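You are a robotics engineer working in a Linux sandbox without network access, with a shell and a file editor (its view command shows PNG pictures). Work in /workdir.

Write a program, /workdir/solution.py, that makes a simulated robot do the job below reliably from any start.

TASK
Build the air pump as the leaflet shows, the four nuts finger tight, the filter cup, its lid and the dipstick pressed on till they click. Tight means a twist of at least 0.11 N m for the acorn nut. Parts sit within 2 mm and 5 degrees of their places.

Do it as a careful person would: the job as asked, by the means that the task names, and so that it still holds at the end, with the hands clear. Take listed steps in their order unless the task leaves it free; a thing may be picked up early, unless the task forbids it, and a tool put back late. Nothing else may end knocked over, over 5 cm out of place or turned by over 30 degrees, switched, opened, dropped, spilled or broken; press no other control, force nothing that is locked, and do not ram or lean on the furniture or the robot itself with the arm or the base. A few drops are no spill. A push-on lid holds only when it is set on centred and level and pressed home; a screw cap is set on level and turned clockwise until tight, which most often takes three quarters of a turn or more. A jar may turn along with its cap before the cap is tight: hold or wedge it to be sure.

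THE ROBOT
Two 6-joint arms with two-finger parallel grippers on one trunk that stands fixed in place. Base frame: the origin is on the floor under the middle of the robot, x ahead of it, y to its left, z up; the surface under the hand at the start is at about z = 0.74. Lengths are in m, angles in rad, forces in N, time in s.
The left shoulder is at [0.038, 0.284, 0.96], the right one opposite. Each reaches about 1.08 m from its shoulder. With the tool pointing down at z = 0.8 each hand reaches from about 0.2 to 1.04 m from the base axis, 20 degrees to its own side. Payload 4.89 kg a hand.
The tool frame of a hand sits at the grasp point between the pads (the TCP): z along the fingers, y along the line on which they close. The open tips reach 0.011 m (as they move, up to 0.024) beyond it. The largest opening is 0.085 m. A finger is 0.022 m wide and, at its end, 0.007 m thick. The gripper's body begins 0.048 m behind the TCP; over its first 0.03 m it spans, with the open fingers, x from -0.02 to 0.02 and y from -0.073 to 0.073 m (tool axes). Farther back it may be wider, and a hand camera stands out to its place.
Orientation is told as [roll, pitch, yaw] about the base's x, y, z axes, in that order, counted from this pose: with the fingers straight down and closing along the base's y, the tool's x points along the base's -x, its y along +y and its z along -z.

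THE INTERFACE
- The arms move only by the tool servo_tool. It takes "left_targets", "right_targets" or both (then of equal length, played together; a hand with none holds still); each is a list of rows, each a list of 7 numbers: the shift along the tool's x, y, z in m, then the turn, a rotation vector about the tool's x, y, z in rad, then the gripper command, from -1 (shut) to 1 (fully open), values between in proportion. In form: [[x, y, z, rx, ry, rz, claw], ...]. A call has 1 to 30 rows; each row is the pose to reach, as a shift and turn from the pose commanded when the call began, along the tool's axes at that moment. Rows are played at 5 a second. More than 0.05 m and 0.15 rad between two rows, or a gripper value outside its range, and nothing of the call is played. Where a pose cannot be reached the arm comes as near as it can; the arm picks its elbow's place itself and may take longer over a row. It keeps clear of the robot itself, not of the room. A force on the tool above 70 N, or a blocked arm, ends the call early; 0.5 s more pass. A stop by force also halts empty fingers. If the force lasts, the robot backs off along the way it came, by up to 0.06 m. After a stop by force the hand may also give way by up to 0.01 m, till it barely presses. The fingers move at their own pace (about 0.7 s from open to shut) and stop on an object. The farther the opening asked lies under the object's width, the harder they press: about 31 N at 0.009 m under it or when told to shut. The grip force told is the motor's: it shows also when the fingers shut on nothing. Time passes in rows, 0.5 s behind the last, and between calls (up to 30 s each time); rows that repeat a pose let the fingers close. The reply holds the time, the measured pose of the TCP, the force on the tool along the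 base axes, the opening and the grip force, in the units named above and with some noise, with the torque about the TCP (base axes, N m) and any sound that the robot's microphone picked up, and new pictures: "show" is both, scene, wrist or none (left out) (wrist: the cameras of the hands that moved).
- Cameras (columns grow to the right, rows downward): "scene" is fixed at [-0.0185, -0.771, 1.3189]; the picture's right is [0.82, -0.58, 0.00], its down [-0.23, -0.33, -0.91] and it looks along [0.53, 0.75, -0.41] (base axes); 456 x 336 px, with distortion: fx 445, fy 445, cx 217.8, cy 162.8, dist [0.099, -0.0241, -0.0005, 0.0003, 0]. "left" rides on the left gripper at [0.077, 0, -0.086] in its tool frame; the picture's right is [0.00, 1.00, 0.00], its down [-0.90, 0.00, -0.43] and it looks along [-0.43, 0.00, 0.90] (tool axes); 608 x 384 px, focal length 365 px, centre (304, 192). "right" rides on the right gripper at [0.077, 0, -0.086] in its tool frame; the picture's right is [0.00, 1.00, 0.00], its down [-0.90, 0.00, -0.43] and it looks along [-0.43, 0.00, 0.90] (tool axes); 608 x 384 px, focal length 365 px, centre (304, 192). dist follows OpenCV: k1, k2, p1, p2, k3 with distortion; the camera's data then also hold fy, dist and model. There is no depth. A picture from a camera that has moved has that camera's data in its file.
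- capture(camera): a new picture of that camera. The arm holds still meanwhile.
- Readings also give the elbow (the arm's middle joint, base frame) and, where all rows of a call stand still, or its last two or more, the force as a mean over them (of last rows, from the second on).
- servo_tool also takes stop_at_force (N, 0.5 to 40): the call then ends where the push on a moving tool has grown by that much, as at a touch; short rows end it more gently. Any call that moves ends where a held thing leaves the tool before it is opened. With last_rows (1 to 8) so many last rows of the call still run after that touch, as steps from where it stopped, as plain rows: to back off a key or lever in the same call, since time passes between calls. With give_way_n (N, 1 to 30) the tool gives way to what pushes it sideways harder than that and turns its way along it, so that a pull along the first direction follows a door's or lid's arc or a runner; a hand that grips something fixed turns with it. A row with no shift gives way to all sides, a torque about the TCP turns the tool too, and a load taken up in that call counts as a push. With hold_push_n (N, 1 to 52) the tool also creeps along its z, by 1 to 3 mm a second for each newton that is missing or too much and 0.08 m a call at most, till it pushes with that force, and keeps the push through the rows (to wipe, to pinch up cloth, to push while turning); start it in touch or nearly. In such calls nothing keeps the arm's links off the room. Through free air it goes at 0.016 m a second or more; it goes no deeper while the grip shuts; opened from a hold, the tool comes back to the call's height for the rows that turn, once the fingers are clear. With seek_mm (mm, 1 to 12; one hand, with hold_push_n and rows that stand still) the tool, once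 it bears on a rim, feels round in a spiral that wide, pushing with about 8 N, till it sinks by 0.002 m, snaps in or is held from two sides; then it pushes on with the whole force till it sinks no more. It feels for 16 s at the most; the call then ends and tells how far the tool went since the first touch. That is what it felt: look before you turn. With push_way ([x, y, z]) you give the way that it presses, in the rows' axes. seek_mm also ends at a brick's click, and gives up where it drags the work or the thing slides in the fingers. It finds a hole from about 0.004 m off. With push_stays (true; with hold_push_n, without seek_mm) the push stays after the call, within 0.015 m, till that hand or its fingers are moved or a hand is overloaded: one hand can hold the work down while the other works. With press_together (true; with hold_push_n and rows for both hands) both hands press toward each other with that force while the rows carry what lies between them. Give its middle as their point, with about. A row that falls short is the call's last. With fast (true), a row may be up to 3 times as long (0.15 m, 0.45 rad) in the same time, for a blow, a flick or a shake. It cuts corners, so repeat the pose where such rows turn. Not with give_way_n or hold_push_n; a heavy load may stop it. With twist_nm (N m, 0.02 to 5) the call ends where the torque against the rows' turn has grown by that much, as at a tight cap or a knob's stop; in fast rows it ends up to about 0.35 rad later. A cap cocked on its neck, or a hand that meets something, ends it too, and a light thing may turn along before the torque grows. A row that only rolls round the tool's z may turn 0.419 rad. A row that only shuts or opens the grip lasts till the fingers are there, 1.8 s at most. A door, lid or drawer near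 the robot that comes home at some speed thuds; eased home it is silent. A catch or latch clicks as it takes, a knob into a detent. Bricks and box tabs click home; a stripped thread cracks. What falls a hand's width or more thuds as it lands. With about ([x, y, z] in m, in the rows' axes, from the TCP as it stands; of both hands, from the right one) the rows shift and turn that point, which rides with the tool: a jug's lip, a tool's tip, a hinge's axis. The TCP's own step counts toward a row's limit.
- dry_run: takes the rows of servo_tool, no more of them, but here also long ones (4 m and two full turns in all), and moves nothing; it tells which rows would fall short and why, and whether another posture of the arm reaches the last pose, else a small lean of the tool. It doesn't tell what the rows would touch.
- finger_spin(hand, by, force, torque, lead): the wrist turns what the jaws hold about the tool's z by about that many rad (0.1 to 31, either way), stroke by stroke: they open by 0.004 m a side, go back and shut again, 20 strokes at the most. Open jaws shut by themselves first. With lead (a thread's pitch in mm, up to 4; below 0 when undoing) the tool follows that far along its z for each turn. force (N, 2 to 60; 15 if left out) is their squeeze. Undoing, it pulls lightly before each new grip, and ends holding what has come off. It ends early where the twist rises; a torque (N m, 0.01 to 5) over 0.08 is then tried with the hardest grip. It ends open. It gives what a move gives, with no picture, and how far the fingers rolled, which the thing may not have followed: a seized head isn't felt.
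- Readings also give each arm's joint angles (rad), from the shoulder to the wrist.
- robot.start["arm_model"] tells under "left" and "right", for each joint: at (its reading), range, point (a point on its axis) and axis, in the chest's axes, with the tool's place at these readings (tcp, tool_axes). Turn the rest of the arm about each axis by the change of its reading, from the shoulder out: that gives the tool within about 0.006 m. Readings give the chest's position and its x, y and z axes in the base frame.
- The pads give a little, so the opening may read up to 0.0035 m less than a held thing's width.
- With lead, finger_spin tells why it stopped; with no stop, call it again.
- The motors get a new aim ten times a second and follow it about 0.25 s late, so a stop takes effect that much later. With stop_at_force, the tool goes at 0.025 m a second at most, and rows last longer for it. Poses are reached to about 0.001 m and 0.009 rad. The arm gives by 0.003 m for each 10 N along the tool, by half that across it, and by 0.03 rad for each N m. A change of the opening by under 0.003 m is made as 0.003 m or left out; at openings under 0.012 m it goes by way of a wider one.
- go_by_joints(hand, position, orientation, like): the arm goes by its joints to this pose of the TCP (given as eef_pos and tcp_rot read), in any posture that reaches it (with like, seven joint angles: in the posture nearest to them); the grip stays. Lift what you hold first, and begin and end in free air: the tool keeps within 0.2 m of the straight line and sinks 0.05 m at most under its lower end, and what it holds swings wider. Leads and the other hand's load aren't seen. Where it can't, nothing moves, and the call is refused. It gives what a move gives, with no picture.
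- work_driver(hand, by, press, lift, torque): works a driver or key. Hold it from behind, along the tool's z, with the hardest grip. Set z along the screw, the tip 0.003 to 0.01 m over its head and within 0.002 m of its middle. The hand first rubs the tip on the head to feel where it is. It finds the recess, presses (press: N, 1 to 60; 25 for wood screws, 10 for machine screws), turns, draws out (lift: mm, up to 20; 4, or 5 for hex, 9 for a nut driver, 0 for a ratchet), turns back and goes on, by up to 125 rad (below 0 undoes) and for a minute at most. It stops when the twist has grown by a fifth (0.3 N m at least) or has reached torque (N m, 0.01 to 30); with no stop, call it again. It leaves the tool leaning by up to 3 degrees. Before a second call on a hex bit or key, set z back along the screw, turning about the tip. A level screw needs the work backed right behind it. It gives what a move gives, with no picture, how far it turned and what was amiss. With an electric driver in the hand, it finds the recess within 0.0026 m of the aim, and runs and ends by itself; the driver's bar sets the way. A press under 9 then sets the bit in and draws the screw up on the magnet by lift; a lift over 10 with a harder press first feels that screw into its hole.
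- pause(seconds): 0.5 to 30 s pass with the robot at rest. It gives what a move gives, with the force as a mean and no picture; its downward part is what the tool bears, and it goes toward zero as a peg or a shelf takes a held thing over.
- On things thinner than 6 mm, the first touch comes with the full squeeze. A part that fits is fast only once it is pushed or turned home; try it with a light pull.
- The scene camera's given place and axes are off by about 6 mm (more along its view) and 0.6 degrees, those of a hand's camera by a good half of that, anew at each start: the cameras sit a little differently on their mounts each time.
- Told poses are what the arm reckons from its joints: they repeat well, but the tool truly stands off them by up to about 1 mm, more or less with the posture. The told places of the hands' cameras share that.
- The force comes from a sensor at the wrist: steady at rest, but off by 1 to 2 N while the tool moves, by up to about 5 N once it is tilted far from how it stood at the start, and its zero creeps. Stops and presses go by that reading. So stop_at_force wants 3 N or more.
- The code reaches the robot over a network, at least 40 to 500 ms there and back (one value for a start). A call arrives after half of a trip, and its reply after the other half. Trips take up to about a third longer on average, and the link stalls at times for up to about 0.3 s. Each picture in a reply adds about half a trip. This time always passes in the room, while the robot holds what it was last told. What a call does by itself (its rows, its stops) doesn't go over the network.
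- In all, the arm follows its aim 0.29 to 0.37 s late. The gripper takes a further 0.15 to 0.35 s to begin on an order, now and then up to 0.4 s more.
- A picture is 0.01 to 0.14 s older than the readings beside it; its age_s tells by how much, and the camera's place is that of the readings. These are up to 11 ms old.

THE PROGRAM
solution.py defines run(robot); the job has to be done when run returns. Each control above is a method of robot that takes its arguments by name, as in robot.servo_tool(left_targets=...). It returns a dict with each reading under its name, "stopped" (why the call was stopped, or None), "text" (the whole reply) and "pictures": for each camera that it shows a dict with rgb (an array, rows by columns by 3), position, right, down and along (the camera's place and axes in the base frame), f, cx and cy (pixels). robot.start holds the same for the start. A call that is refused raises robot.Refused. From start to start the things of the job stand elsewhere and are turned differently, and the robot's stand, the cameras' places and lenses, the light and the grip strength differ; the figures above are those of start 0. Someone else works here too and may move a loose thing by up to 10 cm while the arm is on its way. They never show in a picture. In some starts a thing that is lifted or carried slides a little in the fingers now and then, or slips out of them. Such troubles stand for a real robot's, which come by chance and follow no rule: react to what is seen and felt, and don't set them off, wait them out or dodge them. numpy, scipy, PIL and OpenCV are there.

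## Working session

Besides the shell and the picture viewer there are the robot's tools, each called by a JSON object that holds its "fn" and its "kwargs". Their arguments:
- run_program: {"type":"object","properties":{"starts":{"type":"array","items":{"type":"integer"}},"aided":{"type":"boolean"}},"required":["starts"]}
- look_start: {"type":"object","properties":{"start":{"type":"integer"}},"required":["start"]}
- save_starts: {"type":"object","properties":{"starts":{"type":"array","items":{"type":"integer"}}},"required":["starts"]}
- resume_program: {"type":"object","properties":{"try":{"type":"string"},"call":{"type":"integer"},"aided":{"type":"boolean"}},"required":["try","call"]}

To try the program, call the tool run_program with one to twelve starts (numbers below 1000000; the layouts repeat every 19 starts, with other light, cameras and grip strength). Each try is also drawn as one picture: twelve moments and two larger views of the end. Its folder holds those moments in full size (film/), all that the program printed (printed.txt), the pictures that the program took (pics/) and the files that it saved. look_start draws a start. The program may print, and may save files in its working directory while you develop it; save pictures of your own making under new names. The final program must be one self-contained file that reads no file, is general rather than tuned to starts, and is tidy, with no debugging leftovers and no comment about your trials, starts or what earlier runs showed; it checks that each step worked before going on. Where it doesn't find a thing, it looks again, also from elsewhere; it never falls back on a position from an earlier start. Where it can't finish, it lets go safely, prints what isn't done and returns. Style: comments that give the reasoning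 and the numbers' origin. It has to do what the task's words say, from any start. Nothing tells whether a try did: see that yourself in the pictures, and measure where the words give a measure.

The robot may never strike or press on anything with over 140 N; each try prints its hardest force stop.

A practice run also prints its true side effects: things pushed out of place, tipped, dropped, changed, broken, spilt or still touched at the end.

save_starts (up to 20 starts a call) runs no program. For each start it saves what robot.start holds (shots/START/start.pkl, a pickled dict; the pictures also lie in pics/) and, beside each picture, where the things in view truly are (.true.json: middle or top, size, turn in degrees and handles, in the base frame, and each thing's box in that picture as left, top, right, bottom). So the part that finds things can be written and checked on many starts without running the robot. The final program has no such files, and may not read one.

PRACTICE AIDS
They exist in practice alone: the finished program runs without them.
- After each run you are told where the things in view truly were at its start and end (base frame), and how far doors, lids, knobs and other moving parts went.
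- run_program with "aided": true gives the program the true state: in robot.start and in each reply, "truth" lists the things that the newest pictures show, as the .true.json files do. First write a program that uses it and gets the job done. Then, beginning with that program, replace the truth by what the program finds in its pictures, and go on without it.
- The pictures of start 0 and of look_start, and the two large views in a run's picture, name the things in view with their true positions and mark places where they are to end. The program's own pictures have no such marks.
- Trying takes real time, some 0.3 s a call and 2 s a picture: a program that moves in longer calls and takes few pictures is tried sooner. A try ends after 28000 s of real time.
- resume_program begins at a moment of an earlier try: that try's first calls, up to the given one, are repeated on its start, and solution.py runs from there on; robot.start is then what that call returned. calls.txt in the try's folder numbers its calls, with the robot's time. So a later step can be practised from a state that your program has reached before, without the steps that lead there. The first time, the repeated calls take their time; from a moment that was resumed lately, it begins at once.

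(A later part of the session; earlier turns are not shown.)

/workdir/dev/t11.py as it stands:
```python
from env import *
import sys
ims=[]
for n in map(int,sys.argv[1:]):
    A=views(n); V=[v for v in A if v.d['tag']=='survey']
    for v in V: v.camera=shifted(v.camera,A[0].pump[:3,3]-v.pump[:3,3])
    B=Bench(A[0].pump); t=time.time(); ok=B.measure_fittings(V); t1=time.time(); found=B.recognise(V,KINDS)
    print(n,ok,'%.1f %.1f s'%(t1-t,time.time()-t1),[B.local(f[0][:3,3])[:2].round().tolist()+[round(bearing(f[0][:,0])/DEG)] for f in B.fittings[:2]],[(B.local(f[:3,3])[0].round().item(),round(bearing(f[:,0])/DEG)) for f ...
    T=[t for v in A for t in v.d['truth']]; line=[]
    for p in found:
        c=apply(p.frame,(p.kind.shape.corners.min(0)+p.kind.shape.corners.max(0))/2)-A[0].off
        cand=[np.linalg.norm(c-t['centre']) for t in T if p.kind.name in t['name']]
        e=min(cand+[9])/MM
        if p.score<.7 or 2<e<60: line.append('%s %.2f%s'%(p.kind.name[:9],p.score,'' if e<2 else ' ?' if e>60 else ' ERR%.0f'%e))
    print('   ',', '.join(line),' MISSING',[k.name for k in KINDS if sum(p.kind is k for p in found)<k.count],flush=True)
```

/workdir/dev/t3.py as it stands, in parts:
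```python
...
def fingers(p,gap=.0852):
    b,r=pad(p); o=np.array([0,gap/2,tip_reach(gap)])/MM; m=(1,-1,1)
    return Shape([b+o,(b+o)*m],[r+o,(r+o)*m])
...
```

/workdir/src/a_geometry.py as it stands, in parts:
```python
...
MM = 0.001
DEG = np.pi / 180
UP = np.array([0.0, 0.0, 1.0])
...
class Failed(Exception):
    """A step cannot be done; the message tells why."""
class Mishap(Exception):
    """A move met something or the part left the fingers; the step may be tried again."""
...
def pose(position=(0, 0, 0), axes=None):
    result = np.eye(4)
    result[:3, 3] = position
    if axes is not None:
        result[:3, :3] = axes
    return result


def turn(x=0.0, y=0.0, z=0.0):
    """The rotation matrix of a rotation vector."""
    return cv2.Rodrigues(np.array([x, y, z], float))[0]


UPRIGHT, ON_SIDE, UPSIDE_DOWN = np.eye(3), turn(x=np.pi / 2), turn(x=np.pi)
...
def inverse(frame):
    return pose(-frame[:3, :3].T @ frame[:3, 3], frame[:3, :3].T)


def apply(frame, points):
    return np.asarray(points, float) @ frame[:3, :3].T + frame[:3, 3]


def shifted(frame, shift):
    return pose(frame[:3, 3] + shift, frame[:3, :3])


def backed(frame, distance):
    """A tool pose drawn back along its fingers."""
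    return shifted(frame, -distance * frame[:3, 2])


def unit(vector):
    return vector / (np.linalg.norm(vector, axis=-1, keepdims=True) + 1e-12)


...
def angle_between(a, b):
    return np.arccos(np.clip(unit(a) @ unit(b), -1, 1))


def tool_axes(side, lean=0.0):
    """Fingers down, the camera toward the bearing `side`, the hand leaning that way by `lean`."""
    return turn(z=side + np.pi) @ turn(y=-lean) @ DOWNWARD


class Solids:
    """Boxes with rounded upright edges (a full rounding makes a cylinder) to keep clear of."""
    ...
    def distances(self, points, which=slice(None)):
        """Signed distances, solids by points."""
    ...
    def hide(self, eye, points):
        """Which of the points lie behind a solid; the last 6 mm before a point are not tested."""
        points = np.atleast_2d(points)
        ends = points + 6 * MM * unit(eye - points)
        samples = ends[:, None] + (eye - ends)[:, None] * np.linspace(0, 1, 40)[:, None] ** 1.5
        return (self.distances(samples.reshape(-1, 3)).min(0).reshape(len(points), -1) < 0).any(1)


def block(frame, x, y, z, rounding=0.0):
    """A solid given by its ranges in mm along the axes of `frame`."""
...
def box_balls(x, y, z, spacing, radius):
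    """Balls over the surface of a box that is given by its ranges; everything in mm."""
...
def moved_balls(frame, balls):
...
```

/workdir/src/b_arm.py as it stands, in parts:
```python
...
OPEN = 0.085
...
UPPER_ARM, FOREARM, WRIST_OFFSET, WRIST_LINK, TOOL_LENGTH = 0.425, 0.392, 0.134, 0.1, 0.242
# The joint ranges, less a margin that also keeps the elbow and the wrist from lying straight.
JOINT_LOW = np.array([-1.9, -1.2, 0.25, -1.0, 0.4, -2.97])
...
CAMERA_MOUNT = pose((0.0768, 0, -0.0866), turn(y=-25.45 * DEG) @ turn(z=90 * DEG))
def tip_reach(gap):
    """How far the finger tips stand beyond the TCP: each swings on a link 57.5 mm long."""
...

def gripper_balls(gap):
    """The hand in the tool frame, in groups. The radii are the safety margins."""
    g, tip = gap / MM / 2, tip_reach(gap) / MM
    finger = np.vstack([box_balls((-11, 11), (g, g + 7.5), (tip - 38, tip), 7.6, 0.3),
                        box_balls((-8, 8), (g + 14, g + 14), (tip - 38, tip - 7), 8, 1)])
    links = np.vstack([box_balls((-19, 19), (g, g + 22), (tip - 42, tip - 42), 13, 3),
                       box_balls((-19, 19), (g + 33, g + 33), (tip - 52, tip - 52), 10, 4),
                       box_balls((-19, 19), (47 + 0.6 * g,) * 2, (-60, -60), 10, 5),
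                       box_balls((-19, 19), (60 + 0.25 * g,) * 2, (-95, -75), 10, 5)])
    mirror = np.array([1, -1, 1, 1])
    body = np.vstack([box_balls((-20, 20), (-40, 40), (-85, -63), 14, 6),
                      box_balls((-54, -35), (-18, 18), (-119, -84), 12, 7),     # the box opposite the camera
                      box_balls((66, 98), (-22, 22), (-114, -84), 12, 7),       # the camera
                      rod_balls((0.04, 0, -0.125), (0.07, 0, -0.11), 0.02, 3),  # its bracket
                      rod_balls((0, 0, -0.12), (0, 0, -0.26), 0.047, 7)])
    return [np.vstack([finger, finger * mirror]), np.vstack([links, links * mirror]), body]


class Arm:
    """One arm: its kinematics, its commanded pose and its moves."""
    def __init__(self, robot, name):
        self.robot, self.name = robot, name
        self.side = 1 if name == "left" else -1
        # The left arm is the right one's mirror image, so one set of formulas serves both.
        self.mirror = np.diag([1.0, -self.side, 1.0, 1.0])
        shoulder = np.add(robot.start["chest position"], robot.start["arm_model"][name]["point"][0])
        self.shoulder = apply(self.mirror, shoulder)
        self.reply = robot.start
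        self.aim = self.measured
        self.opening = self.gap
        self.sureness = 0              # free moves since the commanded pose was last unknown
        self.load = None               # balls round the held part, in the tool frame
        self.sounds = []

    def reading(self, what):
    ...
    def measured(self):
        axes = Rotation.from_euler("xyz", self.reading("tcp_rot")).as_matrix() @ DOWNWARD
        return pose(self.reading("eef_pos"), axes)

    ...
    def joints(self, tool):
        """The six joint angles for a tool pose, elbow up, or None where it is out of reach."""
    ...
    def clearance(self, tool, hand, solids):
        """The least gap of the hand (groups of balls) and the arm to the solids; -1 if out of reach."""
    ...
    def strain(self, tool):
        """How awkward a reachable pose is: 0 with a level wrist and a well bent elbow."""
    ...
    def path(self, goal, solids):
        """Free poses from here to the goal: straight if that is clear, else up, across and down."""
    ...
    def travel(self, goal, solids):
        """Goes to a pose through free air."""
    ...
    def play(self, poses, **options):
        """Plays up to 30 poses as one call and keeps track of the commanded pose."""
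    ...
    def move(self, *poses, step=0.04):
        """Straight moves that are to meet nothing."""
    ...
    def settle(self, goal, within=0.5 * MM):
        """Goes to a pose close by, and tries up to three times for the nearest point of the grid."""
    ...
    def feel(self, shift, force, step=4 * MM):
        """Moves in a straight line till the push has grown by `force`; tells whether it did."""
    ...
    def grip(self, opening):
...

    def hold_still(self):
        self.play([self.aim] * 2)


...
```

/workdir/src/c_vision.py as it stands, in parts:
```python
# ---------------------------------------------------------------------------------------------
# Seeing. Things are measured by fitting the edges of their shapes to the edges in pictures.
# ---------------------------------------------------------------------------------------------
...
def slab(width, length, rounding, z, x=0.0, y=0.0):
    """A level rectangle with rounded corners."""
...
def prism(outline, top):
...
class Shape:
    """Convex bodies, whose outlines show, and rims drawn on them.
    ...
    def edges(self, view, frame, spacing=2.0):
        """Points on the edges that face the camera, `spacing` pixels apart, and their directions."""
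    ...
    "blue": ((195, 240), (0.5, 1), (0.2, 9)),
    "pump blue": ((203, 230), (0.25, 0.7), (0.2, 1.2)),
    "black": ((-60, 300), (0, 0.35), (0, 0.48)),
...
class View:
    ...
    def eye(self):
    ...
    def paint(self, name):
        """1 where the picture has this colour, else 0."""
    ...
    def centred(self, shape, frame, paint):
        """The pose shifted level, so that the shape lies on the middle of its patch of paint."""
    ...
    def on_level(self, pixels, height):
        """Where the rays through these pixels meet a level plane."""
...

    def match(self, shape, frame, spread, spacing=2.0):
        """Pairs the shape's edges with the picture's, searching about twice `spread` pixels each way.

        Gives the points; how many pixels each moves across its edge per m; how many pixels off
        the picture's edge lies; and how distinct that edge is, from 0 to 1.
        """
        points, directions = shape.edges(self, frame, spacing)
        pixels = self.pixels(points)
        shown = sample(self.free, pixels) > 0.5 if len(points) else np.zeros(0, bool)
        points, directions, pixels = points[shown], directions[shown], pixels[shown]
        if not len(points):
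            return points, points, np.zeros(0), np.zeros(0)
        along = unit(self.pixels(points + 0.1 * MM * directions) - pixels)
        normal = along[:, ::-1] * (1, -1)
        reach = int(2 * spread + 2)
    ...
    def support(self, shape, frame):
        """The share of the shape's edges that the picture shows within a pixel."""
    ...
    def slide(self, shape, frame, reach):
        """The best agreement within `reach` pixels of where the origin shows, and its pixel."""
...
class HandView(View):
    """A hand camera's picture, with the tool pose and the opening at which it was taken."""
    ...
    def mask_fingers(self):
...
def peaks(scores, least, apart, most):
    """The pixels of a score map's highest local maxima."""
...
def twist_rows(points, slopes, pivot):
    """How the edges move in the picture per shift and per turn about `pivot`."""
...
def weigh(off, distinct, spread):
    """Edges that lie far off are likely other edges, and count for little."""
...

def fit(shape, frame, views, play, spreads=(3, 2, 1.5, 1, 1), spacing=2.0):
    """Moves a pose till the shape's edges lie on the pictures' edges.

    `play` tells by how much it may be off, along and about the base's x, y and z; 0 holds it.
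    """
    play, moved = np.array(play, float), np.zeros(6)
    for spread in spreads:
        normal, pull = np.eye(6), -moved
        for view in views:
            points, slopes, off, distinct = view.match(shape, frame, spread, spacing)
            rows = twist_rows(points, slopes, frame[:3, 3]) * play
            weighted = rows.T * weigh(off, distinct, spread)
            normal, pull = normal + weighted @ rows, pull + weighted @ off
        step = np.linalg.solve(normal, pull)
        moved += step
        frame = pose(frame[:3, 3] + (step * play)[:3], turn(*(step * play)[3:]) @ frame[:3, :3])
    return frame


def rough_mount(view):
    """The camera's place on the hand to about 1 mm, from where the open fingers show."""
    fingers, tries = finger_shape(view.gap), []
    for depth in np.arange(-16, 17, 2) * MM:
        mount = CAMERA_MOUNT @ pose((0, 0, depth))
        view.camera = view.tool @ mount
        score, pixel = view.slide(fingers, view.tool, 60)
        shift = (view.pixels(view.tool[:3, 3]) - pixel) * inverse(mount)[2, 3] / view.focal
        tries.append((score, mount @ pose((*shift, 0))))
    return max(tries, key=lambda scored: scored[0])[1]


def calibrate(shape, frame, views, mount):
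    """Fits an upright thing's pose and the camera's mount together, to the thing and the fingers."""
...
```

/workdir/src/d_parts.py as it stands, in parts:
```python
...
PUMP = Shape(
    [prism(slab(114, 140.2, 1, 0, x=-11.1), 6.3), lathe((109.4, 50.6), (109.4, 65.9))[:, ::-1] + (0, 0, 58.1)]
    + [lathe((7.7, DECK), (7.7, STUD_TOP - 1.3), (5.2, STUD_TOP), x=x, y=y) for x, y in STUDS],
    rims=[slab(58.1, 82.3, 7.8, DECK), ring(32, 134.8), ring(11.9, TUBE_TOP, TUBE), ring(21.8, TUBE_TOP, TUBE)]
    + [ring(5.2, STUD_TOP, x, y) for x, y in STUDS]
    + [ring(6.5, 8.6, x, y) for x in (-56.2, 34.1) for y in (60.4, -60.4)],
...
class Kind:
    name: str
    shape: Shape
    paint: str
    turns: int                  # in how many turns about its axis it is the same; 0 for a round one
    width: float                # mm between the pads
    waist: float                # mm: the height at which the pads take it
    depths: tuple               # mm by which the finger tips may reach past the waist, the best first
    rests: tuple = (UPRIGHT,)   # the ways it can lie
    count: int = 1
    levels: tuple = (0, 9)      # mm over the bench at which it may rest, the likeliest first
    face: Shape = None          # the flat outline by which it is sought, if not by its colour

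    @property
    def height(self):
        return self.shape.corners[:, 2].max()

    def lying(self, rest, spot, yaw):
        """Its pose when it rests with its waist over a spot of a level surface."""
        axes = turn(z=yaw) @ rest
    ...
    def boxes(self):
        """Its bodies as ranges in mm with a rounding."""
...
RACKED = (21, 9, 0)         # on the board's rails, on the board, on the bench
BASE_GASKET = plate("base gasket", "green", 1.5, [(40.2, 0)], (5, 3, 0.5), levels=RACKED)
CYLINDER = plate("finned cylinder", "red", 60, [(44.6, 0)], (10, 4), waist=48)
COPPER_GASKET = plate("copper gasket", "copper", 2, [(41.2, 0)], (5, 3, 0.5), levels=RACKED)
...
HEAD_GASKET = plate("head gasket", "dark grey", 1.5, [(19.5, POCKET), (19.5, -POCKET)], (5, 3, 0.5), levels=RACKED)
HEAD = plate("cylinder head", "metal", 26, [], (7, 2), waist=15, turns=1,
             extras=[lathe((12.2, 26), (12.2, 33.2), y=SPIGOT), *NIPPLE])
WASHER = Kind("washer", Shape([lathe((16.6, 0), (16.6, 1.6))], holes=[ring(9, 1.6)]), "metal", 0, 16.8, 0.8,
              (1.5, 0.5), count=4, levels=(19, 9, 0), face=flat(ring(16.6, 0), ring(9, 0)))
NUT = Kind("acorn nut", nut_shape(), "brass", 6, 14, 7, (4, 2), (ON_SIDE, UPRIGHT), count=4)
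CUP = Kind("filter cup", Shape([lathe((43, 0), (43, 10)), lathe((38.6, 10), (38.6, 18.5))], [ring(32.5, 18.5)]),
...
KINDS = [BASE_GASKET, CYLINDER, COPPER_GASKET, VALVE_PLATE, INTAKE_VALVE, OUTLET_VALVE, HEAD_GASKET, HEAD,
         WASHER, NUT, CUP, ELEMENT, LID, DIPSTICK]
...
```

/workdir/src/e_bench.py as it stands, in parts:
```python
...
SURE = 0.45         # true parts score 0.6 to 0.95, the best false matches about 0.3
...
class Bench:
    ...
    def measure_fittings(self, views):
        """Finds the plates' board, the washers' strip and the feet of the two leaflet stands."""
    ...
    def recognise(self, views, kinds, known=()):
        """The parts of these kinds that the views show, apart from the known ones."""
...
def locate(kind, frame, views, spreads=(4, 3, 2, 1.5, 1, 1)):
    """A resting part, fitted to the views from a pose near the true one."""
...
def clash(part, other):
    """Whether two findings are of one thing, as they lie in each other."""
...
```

```bash
cd /workdir
python3 - <<'E'
p='/workdir/src/c_vision.py'; s=open(p).read()
a=s.index('def fit('); b=s.index('def rough_mount')
s=s[:a]+'''def fit(shape, frame, views, play, spreads=(3, 2, 1.5, 1, 1), axes=UPRIGHT):
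    """Moves a pose till the shape's edges lie on the pictures' edges.

    `play` tells by how much it may be off, along and about the three `axes`; 0 holds it.
    """
    freedom, moved = np.kron(np.eye(2), axes) * play, np.zeros(6)
    for spread in spreads:
        normal, pull = np.eye(6), -moved
        for view in views:
            points, slopes, off, distinct = view.match(shape, frame, spread)
            rows = twist_rows(points, slopes, frame[:3, 3]) @ freedom
            weighted = rows.T * weigh(off, distinct, spread)
            normal, pull = normal + weighted @ rows, pull + weighted @ off
        step = np.linalg.solve(normal, pull)
        moved += step
        step = freedom @ step
        frame = pose(frame[:3, 3] + step[:3], turn(*step[3:]) @ frame[:3, :3])
    return frame


'''+s[b:]
s=s.replace("def match(self, shape, frame, spread, spacing=2.0):","def match(self, shape, frame, spread):").replace("points, directions = shape.edges(self, frame, spacing)","points, directions = shape.edges(self, frame)")
open(p,'w').write(s)

p='/workdir/src/b_arm.py'; s=open(p).read()
s=s.replace('''        self.reply = robot.start
''','''        self.reply = robot.start
        self.offset = np.zeros(3)      # added to its readings, so that both arms agree on the pump's place
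        self.mount = CAMERA_MOUNT
''')
s=s.replace('''        return pose(self.reading("eef_pos"), axes)''','''        return pose(self.offset + self.reading("eef_pos"), axes)''')
s=s.replace('''    def hold_still(self):
        self.play([self.aim] * 2)
''','''    def force(self):
        """The force on the tool at rest."""
        self.play([self.aim] * 2)
        return np.array(self.reading("mean force"))

    def ease(self, unloaded):
        """Takes back a push, so that the hand does not spring when it lets go."""
        for _ in range(4):
            push = self.force() - unloaded
            if np.linalg.norm(push) < 2.5:
                break
            along = self.aim[:3, 2]
            self.play([shifted(self.aim, 0.5 * GIVE * (push + (push @ along) * along))])

    def press(self, force, **options):
        """Pushes straight down with a force; the robot moves the commanded pose for that by itself."""
        aim = self.aim
        self.play([aim] * 10, hold_push_n=force, push_way=[float(part) for part in -aim[2, :3]], **options)
        self.aim = pose(self.measured[:3, 3], aim[:3, :3])
        self.sureness = 0

    def picture(self):
        """A view from the hand's camera, once the arm has come to rest."""
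        self.play([self.aim] * 2, show="wrist")
        return HandView(self.reply["pictures"][self.name], self.measured[:3, 3], self.gap, self.mount)

    def rebase(self, shift):
        self.offset = self.offset + shift
        self.aim = shifted(self.aim, shift)
''')
s=s.replace('''# The joint ranges,''','''GIVE = 0.0003       # m a newton by which the arm yields along the tool; half of that across it
# The joint ranges,''')
open(p,'w').write(s)

p='/workdir/src/d_parts.py'; s=open(p).read()
s=s.replace('''    width: float                # mm between the pads
''','''    width: float                # mm between the pads, which close along its x
''')
s=s.replace('''    face: Shape = None  ''','''    crosswise: float = None     # mm between pads that close along its y, where that is another grip
    face: Shape = None  ''')
s=s.replace('(10, 4), waist=48)','(12, 4), waist=50, crosswise=82)')
s=s.replace('(7, 2), waist=15, turns=1','(9, 5, 2), waist=18, turns=1')
s=s.replace('''              (1.5, 0.5), count=4''','''              (2.5, 0.4), count=4''')
s=s.replace('6, 14, 7, (4, 2), (ON_SIDE, UPRIGHT), count=4)','6, 16.2, 9.5, (6.5, 4, 2.5, 1.5), (ON_SIDE, UPRIGHT), count=4, crosswise=14)')
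s=s.replace('(5, 3, 0.5)','(5, 3, 0.4)')
open(p,'w').write(s)
E
cat > src/f_grasps.py <<'E'
# ---------------------------------------------------------------------------------------------
# Choosing how to take a part and how to set it down
# ---------------------------------------------------------------------------------------------
FROM_ABOVE = np.array([[0, 1, 0], [1, 0, 0], [0, 0, -1.0]])     # the tool in a part's frame, closing along its x
STEEPEST = 64 * DEG     # a hand that leans more has its wrist on the bench


@dataclasses.dataclass
class Hold:
    """A way to hold a part: the tool's pose in the part's frame, and the opening on it."""
    tool: np.ndarray
    width: float
    cost: float
    rough: bool = False     # the part will turn in the closing fingers, so its pose there is not known


@dataclasses.dataclass
class Transfer:
    arm: Arm
    hold: Hold
    opening: float          # before the grip
    goal: np.ndarray        # the part's pose when it is let go
    cost: float


def hold_at(waist, axes, width, across, depth, cost, rough=False):
    """The hold that has the waist `depth` mm from the finger tips and `across` mm off the pads' middle."""
    place = waist - axes @ (across * MM, 0, tip_reach(width * MM) - depth * MM)
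    return Hold(pose(place, axes), width * MM, cost, rough)


def holds_of(kind, leans):
    """The holds of a kind with the hand at these angles (degrees) to its axis, the surest first."""
    grips = [(0, kind.width)] + ([(90, kind.crosswise)] if kind.crosswise else [])
    if kind.turns == 1:
        grips.append((180, kind.width))
    offsets = (0, 12, -12, 24, -24) if kind.width > 50 else (0, 2.5, -2.5, 5, -5)
    holds = [hold_at(kind.waist * MM * UP, turn(z=spin * DEG) @ turn(x=lean * DEG) @ FROM_ABOVE, width, across, depth,
                     0.5 * rank + 1.5 * abs(across) / max(offsets) + 3 * (width > 80))
             for spin, width in grips for lean in leans for across in offsets for rank, depth in enumerate(kind.depths)]
    return sorted(holds, key=lambda hold: hold.cost)


def rough_holds(part):
    """Holds from any side, for a small part that lies too close to something for a true one."""
    corners = part.kind.shape.corners @ part.frame[:3, :3].T
    if part.kind.width > 30 or part.frame[2, 2] > 0.5:
        return []
    holds = []
    for side, lean, depth in itertools.product(np.arange(0, 360, 15) * DEG, (0, 15, -15), (4, 2)):
        axes = tool_axes(side, lean * DEG)
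        width = np.ptp(corners @ axes[:, 1]) / MM
        waist = UP * (part.kind.height / 2 if part.kind.height < 0.03 else part.kind.waist * MM)
        if width < 1.6 * part.kind.width:
            holds.append(hold_at(waist, part.frame[:3, :3].T @ axes, width, 0, depth, 4 + width / 20, rough=True))
    return holds


def same_turns(kind):
    """The turns about its axis that leave a part as it is."""
    return [pose(axes=turn(z=angle)) for angle in np.arange(kind.turns or 24) * 2 * np.pi / (kind.turns or 24)]


def tool_cost(arm, tool, openings, solids, bound=np.inf):
    """What speaks against a tool pose: an awkward arm, a leaning hand and little room; inf if it cannot be."""
    if -tool[2, 2] < np.cos(STEEPEST) or abs(tool[2, 1]) > 0.42 or arm.joints(tool) is None:
        return np.inf
    cost = 0.6 * arm.strain(tool) + 2 * np.arccos(min(1, -tool[2, 2])) ** 2
    for opening in openings:
        if cost >= bound:
            return np.inf
        fingers, *rest = gripper_balls(opening)
        near = solids.clearance(moved_balls(tool, fingers))
        if near < 0:
            return np.inf
        far = arm.clearance(tool, rest, solids)
        if far < 0:
            return np.inf
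        cost += (0.5 * max(0, 1 - near / (3 * MM)) + 1.5 * max(0, 1 - far / (12 * MM))) / len(openings)
    return cost


def best_pick(arm, part, hold, solids):
    """The cheapest of a hold's equal turns on a part as it lies: the cost, the turned hold, the opening."""
    best = np.inf, hold, OPEN
    for margin in (6 * MM, 3 * MM):         # between each pad and the part, before they close
        opening = min(OPEN, hold.width + 2 * margin)
        for same in [np.eye(4)] if hold.rough else same_turns(part.kind):
            tool = part.frame @ same @ hold.tool
            if abs(tool[2, 1]) < (0.42 if part.kind.levels is RACKED else 0.2):
                extra = 0.8 * (margin < 6 * MM)
                cost = extra + tool_cost(arm, tool, (opening, hold.width), solids, best[0] - extra)
                if cost < best[0]:
                    best = cost, dataclasses.replace(hold, tool=same @ hold.tool), opening
    return best


def best_place(arm, hold, goals, solids):
    """The cheapest of some poses to let a held part go at, and its cost."""
    best = np.inf, None
    for goal in goals:
        cost = tool_cost(arm, goal @ hold.tool, (min(OPEN, hold.width + 7 * MM), hold.width), solids, best[0])
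        if cost < best[0]:
            best = cost, goal
    return best


def plan_transfer(arms, part, holds, place, solids):
    """The cheapest way to take a part with one of the holds; `place` gives the cost and pose of letting it go."""
    best = None
    for hold, arm in itertools.product(holds, arms):
        if best and hold.cost >= best.cost - 0.3:
            break
        pick_cost, turned, opening = best_pick(arm, part, hold, solids)
        if hold.cost + pick_cost < (best.cost if best else np.inf):
            place_cost, goal = place(arm, turned)
            if hold.cost + pick_cost + place_cost < (best.cost if best else np.inf):
                best = Transfer(arm, turned, opening, goal, hold.cost + pick_cost + place_cost)
    return best
E
sed -i 's/^def gripper_balls(gap):/@functools.lru_cache(maxsize=64)\ndef gripper_balls(gap):/' src/b_arm.py
cat > src/g_job.py <<'E'
# ---------------------------------------------------------------------------------------------
# The job
# ---------------------------------------------------------------------------------------------
BENCH_HEIGHT = 0.74     # as the task tells it; the pump's fit corrects it


@dataclasses.dataclass
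class Seat:
    """Where a part is to end. It meets what guides it `entry` mm above that."""
    kind: Kind
    frame: np.ndarray
    entry: float
    leans: tuple = (0, 9, -9, 18, -18)       # degrees between the hand and the part's axis

    def raised(self, height):
        return shifted(self.frame, height * MM * UP)


class Job:
    def __init__(self, robot):
        self.robot = robot
        self.arms = [Arm(robot, "left"), Arm(robot, "right")]
        self.bench = None
        self.busy = None            # the arm that is over the bench
        self.held = None            # the part in its fingers, and the hold

    # ----- moving and looking -----------------------------------------------------------------
    def solids(self, without=()):
        if self.bench is None:      # nothing on the bench is as high as the hands are at the start
            return Solids([block(pose(), (150, 2000), (-2000, 2000), (0, 1045))])
        return self.bench.solids(without)

    def use(self, arm):
        """Parks the other arm beside the bench, so that the two never meet."""
        for other in self.arms:
            if other is not arm and self.busy in (other, None):
                other.travel(pose((0.3, 0.58 * other.side, 1.12), tool_axes(np.pi)), self.solids())
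        self.busy = arm

    def look(self, arm, target, distance, tilt=15, earlier=(), without=()):
        """A view of a point, from about `tilt` degrees off the vertical and from another side than the earlier ones."""
        self.use(arm)
        solids, hand = self.solids(), gripper_balls(arm.opening)
        screens = self.solids(without)
        options = []
        for side, slant, farther in itertools.product(np.arange(0, 360, 30) * DEG, (0, 15, 30, 45), (0, 0.05, 0.11)):
            axes = tool_axes(side, (slant - 25.45) * DEG)
            camera = pose(axes=axes) @ arm.mount
            # The point is put a little above the picture's middle, clear of the fingers.
            sight = camera[:3, :3] @ unit(np.array([0, -0.1, 1]))
            tool = pose(target - (distance + farther) * sight - camera[:3, 3], axes)
            angles, now = arm.joints(tool), arm.joints(arm.aim)
            if angles is not None:
                alike = sum(max(0, 1 - angle_between(sight, target - view.eye) / (35 * DEG)) for view in earlier)
                options.append((abs(slant - tilt) / 30 + 12 * farther + arm.strain(tool) + 4 * alike
                                + (0 if now is None else 0.1 * abs(angles - now)[5]), tool))
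        options.sort(key=lambda option: option[0])
        probes = target + 0.008 * np.array([(0, 0, 0), (1, 0, 0), (-1, 0, 0), (0, 1, 0), (0, -1, 0)])
        for hidden_allowed in (0, 2, 5):
            for _, tool in options:
                hidden = screens.hide((tool @ arm.mount)[:3, 3], probes).sum() if hidden_allowed < 5 else 0
                if hidden <= hidden_allowed and arm.clearance(tool, hand, solids) > 0.008 and arm.path(tool, solids):
                    arm.travel(tool, solids)
                    return arm.picture()
        return None

    def nearest_arms(self, point):
        return sorted(self.arms, key=lambda arm: np.linalg.norm(apply(arm.mirror, arm.shoulder) - point)
                      - 0.15 * (arm is self.busy))

    def glance(self, target, distance, **how):
        """A list with the view of the first arm that can take it."""
        for arm in self.nearest_arms(target):
            view = self.look(arm, target, distance, **how)
            if view:
                return [view.mask_fingers()]
        return []

    # ----- getting to know the bench ----------------------------------------------------------
    def find_pump(self):
        """The pump's pose to a few mm, from high above."""
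        body = Shape([prism(slab(114, 140, 1, 0, x=-11), 6.3), prism(slab(74, 100, 12, 6), 80)])
        for x, y in ((0.55, 0.1), (0.8, 0.15), (0.55, -0.3), (0.55, 0.45), (0.35, 0), (0.8, -0.3)):
            for view in self.glance(np.array([x, y, BENCH_HEIGHT]), 0.52, tilt=0):
                tries = []
                for pixel in peaks(cv2.blur(view.paint("pump blue"), (91, 91)), 0.15, 61, 3):
                    spot = view.on_level(pixel, BENCH_HEIGHT + 0.02) - 0.02 * UP
                    for yaw in np.arange(-30, 31, 6) * DEG:
                        frame = view.centred(body, pose(spot, turn(z=yaw)), "pump blue")
                        for _ in range(2):
                            frame[:3, 3] = view.on_level(view.slide(PUMP, frame, 30)[1], BENCH_HEIGHT)
                        frame = fit(PUMP, frame, [view], (0.01, 0.01, 0.005, 0, 0, 0.1))
                        tries.append((view.support(PUMP, frame), frame))
                score, frame = max(tries, key=lambda scored: scored[0], default=(0, None))
                if score > 0.55:
                    return frame
        raise Failed("the pump is nowhere to be seen")

    def survey(self):
        """Measures the pump, both cameras' mounts, the fittings and the loose parts."""
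        for arm in self.arms:
            arm.mount = rough_mount(HandView(self.robot.start["pictures"][arm.name], arm.measured[:3, 3],
                                             arm.gap, arm.mount))
        self.bench = Bench(self.find_pump())
        views = []
        for arm in self.nearest_arms(self.bench.spot(0, 0)):
            own = []
            for tilt in (15, 30, 30, 30, 45, 45):
                own += filter(None, [self.look(arm, self.bench.spot(0, 0, 142), 0.25, tilt, own)])
                if len(own) >= 4:
                    pump, mount = calibrate(PUMP, self.bench.pump, own, arm.mount)
                    if np.median([view.support(PUMP, pump) for view in own]) > 0.6:
                        break
            else:
                raise Failed(f"the {arm.name} camera does not show the pump as it should be")
            arm.mount = mount
            if views:
                shift = self.bench.pump[:3, 3] - pump[:3, 3]
                arm.rebase(shift)
                for view in own:
                    view.tool, view.camera = shifted(view.tool, shift), shifted(view.camera, shift)
            else:
                self.bench = Bench(pump)
            for x, y in ((-130, 130), (60, 130), (60, 380), (-130, 380)):
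                own += filter(None, [self.look(arm, self.bench.spot(x, y * arm.side), 0.36, 0)])
            views += [view.mask_fingers() for view in own]
        if not self.bench.measure_fittings(views):
            raise Failed("the board with the plates or the strip with the washers is not to be seen")
        self.bench.loose = self.bench.recognise(views, KINDS)
        # What is still missing may be hidden by the pump, and would be in the way there.
        for x, y in ((95, 0), (-95, 0)):
            if len(self.bench.loose) < sum(kind.count for kind in KINDS):
                self.bench.loose += self.bench.recognise(self.glance(self.bench.spot(x, y), 0.28, tilt=0),
                                                         KINDS, self.bench.loose)

    def find(self, kind, near=None):
        """A loose part of this kind; if none is known, it is sought near a point and then all over the bench."""
        spots = [self.bench.spot(x, y) for x, y in itertools.product((-130, 90), (0, -150, 150, -310, 310, -470, 450))]
        spots.sort(key=lambda spot: np.linalg.norm(spot - (self.bench.spot(0, 0) if near is None else near)))
        looks = [] if near is None else [(near, 0.3, 0), (near, 0.25, 30)]
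        looks += [(spot, 0.3, 0) for spot in spots] + [(spot, 0.22, 30) for spot in spots]
        views = []
        for target, distance, tilt in looks:
            if any(part.kind is kind for part in self.bench.loose):
                break
            views += self.glance(target, distance, tilt=tilt, earlier=views[-1:] if tilt else ())
            self.bench.loose += self.bench.recognise(views[-2:], KINDS, self.bench.loose)
        parts = [part for part in self.bench.loose if part.kind is kind]
        if not parts:
            raise Failed(f"no {kind.name} is to be seen")
        return parts

    def update(self, part, views):
        """Measures a loose part anew; one that is no longer there is struck from the list."""
        others = [other for other in self.bench.loose if other is not part]
        found = locate(part.kind, part.frame, views)
        if len(views) == 1:
            # At first sight from near by, other ways of lying are weighed too.
            rivals = self.bench.recognise(views, [part.kind], others)
            found = max([found] + [rival for rival in rivals if clash(rival, part)], key=score_of)
        if found.score < SURE or any(clash(found, other) for other in others):
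            self.bench.loose = others + self.bench.recognise(views[-1:], [part.kind], others)
            raise Mishap(f"the {part.kind.name} is not where it was", part.waist)
        part.frame, part.score = found.frame, found.score

    # ----- taking and carrying ----------------------------------------------------------------
    def release_pose(self, arm, hold, seat, solids):
        """The lowest pose down to which the hand can bring a part, with its cost."""
        for height in np.arange(0, max(1.0, seat.entry - 6), 1.0 if seat.entry < 20 else 6.0):
            cost, goal = best_place(arm, hold, [seat.raised(height) @ same for same in same_turns(seat.kind)], solids)
            if goal is not None:
                return cost + min(1.0, height / 8), goal
        return np.inf, None

    def to_seat(self, arms, part, seat):
        """The best way to take a part straight to its seat, if there is one."""
        holds = holds_of(part.kind, seat.leans)
        if part.kind is NUT:        # to be turned, it is held by two flats on the tool's axis
            holds = [hold for hold in holds if hold.width < 15 * MM and np.hypot(*hold.tool[:2, 3]) < 0.1 * MM]
        solids = self.solids([part])
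        return plan_transfer(arms, part, holds, lambda arm, hold: self.release_pose(arm, hold, seat, solids), solids)

    def free_spots(self, part, seat):
        """Roomy spots on the bench, from which an arm can take a part on to its seat; the nearest first."""
        spots = np.array([self.bench.spot(x, y) for x in range(-185, 101, 15) for y in range(-540, 451, 15)])
        room = self.solids([part]).distances(spots + 5 * MM * UP)[1:].min(0) - part.kind.width * MM / 2

        def reaches(arm, point):
            return any(arm.joints(pose(point + 0.03 * UP, tool_axes(side))) is not None for side in (0, np.pi))

        arms = [arm for arm in self.arms if reaches(arm, seat.frame[:3, 3])]
        costs = (np.linalg.norm(spots - part.waist, axis=1) + np.linalg.norm(spots - seat.frame[:3, 3], axis=1)
                 + 12 * np.maximum(0, 0.06 - room))
        chosen = []
        for index in np.argsort(costs):
            spot = spots[index]
            if (room[index] > 0.025 and len(chosen) < 12 and all(np.linalg.norm(spot - other) > 0.05 for other in chosen)
                    and any(reaches(arm, spot * 1.03) for arm in arms)):
                chosen.append(spot)
        return chosen

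    def resting_pose(self, arm, kind, hold, axes, spots, solids):
        """The best pose to set a held part down at, turned about the vertical from `axes`, with its cost."""
        for number, spot in enumerate(spots):
            # A finger's corner may reach the bench first; the part then drops these last millimetres.
            for drop in (0.6 * MM, 2 * MM, 3.5 * MM):
                goals = [kind.lying(axes, spot + drop * UP, yaw) for yaw in np.arange(0, 360, 20) * DEG]
                cost, goal = best_place(arm, hold, goals, solids)
                if goal is not None:
                    return cost + 0.1 * number + drop / (3 * MM), goal
        return np.inf, None

    def to_bench(self, arms, part, seat):
        """The best way to put a part on a free spot, from where it can go on: upright if that helps and can be."""
        kind, solids, spots = part.kind, self.solids([part]), self.free_spots(part, seat)
        lying = part.frame[2, 2] < 0.5
        ways = []
        if UPRIGHT_ALLOWED(kind):
            ways.append((holds_of(kind, (54, -54, 45, -45, 36, -36) if lying else (0, 9, -9, 18, -18, 27, -27, 36, -36)),
                         lambda hold: UPRIGHT))
        if lying:
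            leans = [side * lean for lean in range(54, 127, 9) for side in (1, -1)]
            ways.append((holds_of(kind, leans) + rough_holds(part), lambda hold: part.frame[:3, :3]))
        for holds, axes in ways:
            transfer = plan_transfer(arms, part, holds, lambda arm, hold: self.resting_pose(
                arm, kind, hold, axes(hold), spots, solids), solids)
            if transfer:
                return transfer
        return None

    def choose(self, parts, seat, arms):
        """Which of these parts to take, how, and whether straight to the seat."""
        for planner in (self.to_seat, self.to_bench):
            plans = [(planner(arms, part, seat), part) for part in parts]
            plans = [(transfer, part) for transfer, part in plans if transfer]
            if plans:
                return *min(plans, key=lambda plan: plan[0].cost), planner == self.to_seat
        return None, parts[0], False

    def take(self, part, transfer, first_view):
        """Looks at a part once more from just above, grips it and lifts it."""
        arm, hold = transfer.arm, transfer.hold
        arm.opening = transfer.opening
        above = backed(part.frame @ hold.tool, 0.055)
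        arm.travel(above if arm.path(above, self.solids()) else backed(above, -0.03), self.solids())
        self.update(part, [first_view, arm.picture().mask_fingers()])
        tool = part.frame @ hold.tool
        arm.settle(backed(tool, 0.03))
        arm.settle(backed(tool, min(0.025, hold_depth(part, hold) + 4 * MM)))
        # A thin part on a flat top is taken with the finger tips on that top.
        growth = tip_reach(hold.width) - tip_reach(transfer.opening)
        grounded = self.solids([part]).clearance(moved_balls(tool, gripper_balls(hold.width)[0])) < 0.6 * MM
        goal = backed(tool, -(growth + 2 * MM) * grounded)
        touched = arm.feel(goal[:3, 3] - arm.aim[:3, 3], 5)
        short = (tool[:3, 3] - arm.measured[:3, 3]) @ tool[:3, 2]
        if touched and short > 2 * MM:
            raise Mishap(f"a finger met something over the {part.kind.name}", part.waist)
        if touched and growth > 1.2 * MM:
            arm.play([backed(arm.aim, growth - 0.7 * MM)])
        arm.grip(hold.width - 10 * MM)
        # The pads give by up to 3.5 mm; a part that is taken roughly may turn to its narrowest.
        least = min(part.kind.width, part.kind.crosswise or 99) * MM if hold.rough or part.kind is NUT else hold.width
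        if not least - 5 * MM < arm.gap < hold.width + 2 * MM:
            raise Mishap(f"the fingers did not close on the {part.kind.name}", part.waist)
        # The pads have drawn the part to their middle.
        gripped = inverse(arm.measured) @ part.frame
        gripped[:3, 3] -= (0, apply(gripped, part.kind.waist * MM * UP)[1], 0)
        self.bench.loose.remove(part)
        self.held = part, dataclasses.replace(hold, tool=inverse(gripped))
        arm.opening = hold.width - 10 * MM
        arm.load = moved_balls(gripped, np.vstack([box_balls(x, y, z, 9, 1) for x, y, z, _ in part.kind.boxes()]))
        arm.move(shifted(arm.aim, 0.025 * UP))
        return self.held[1]
E
```

```text
(no output)
```

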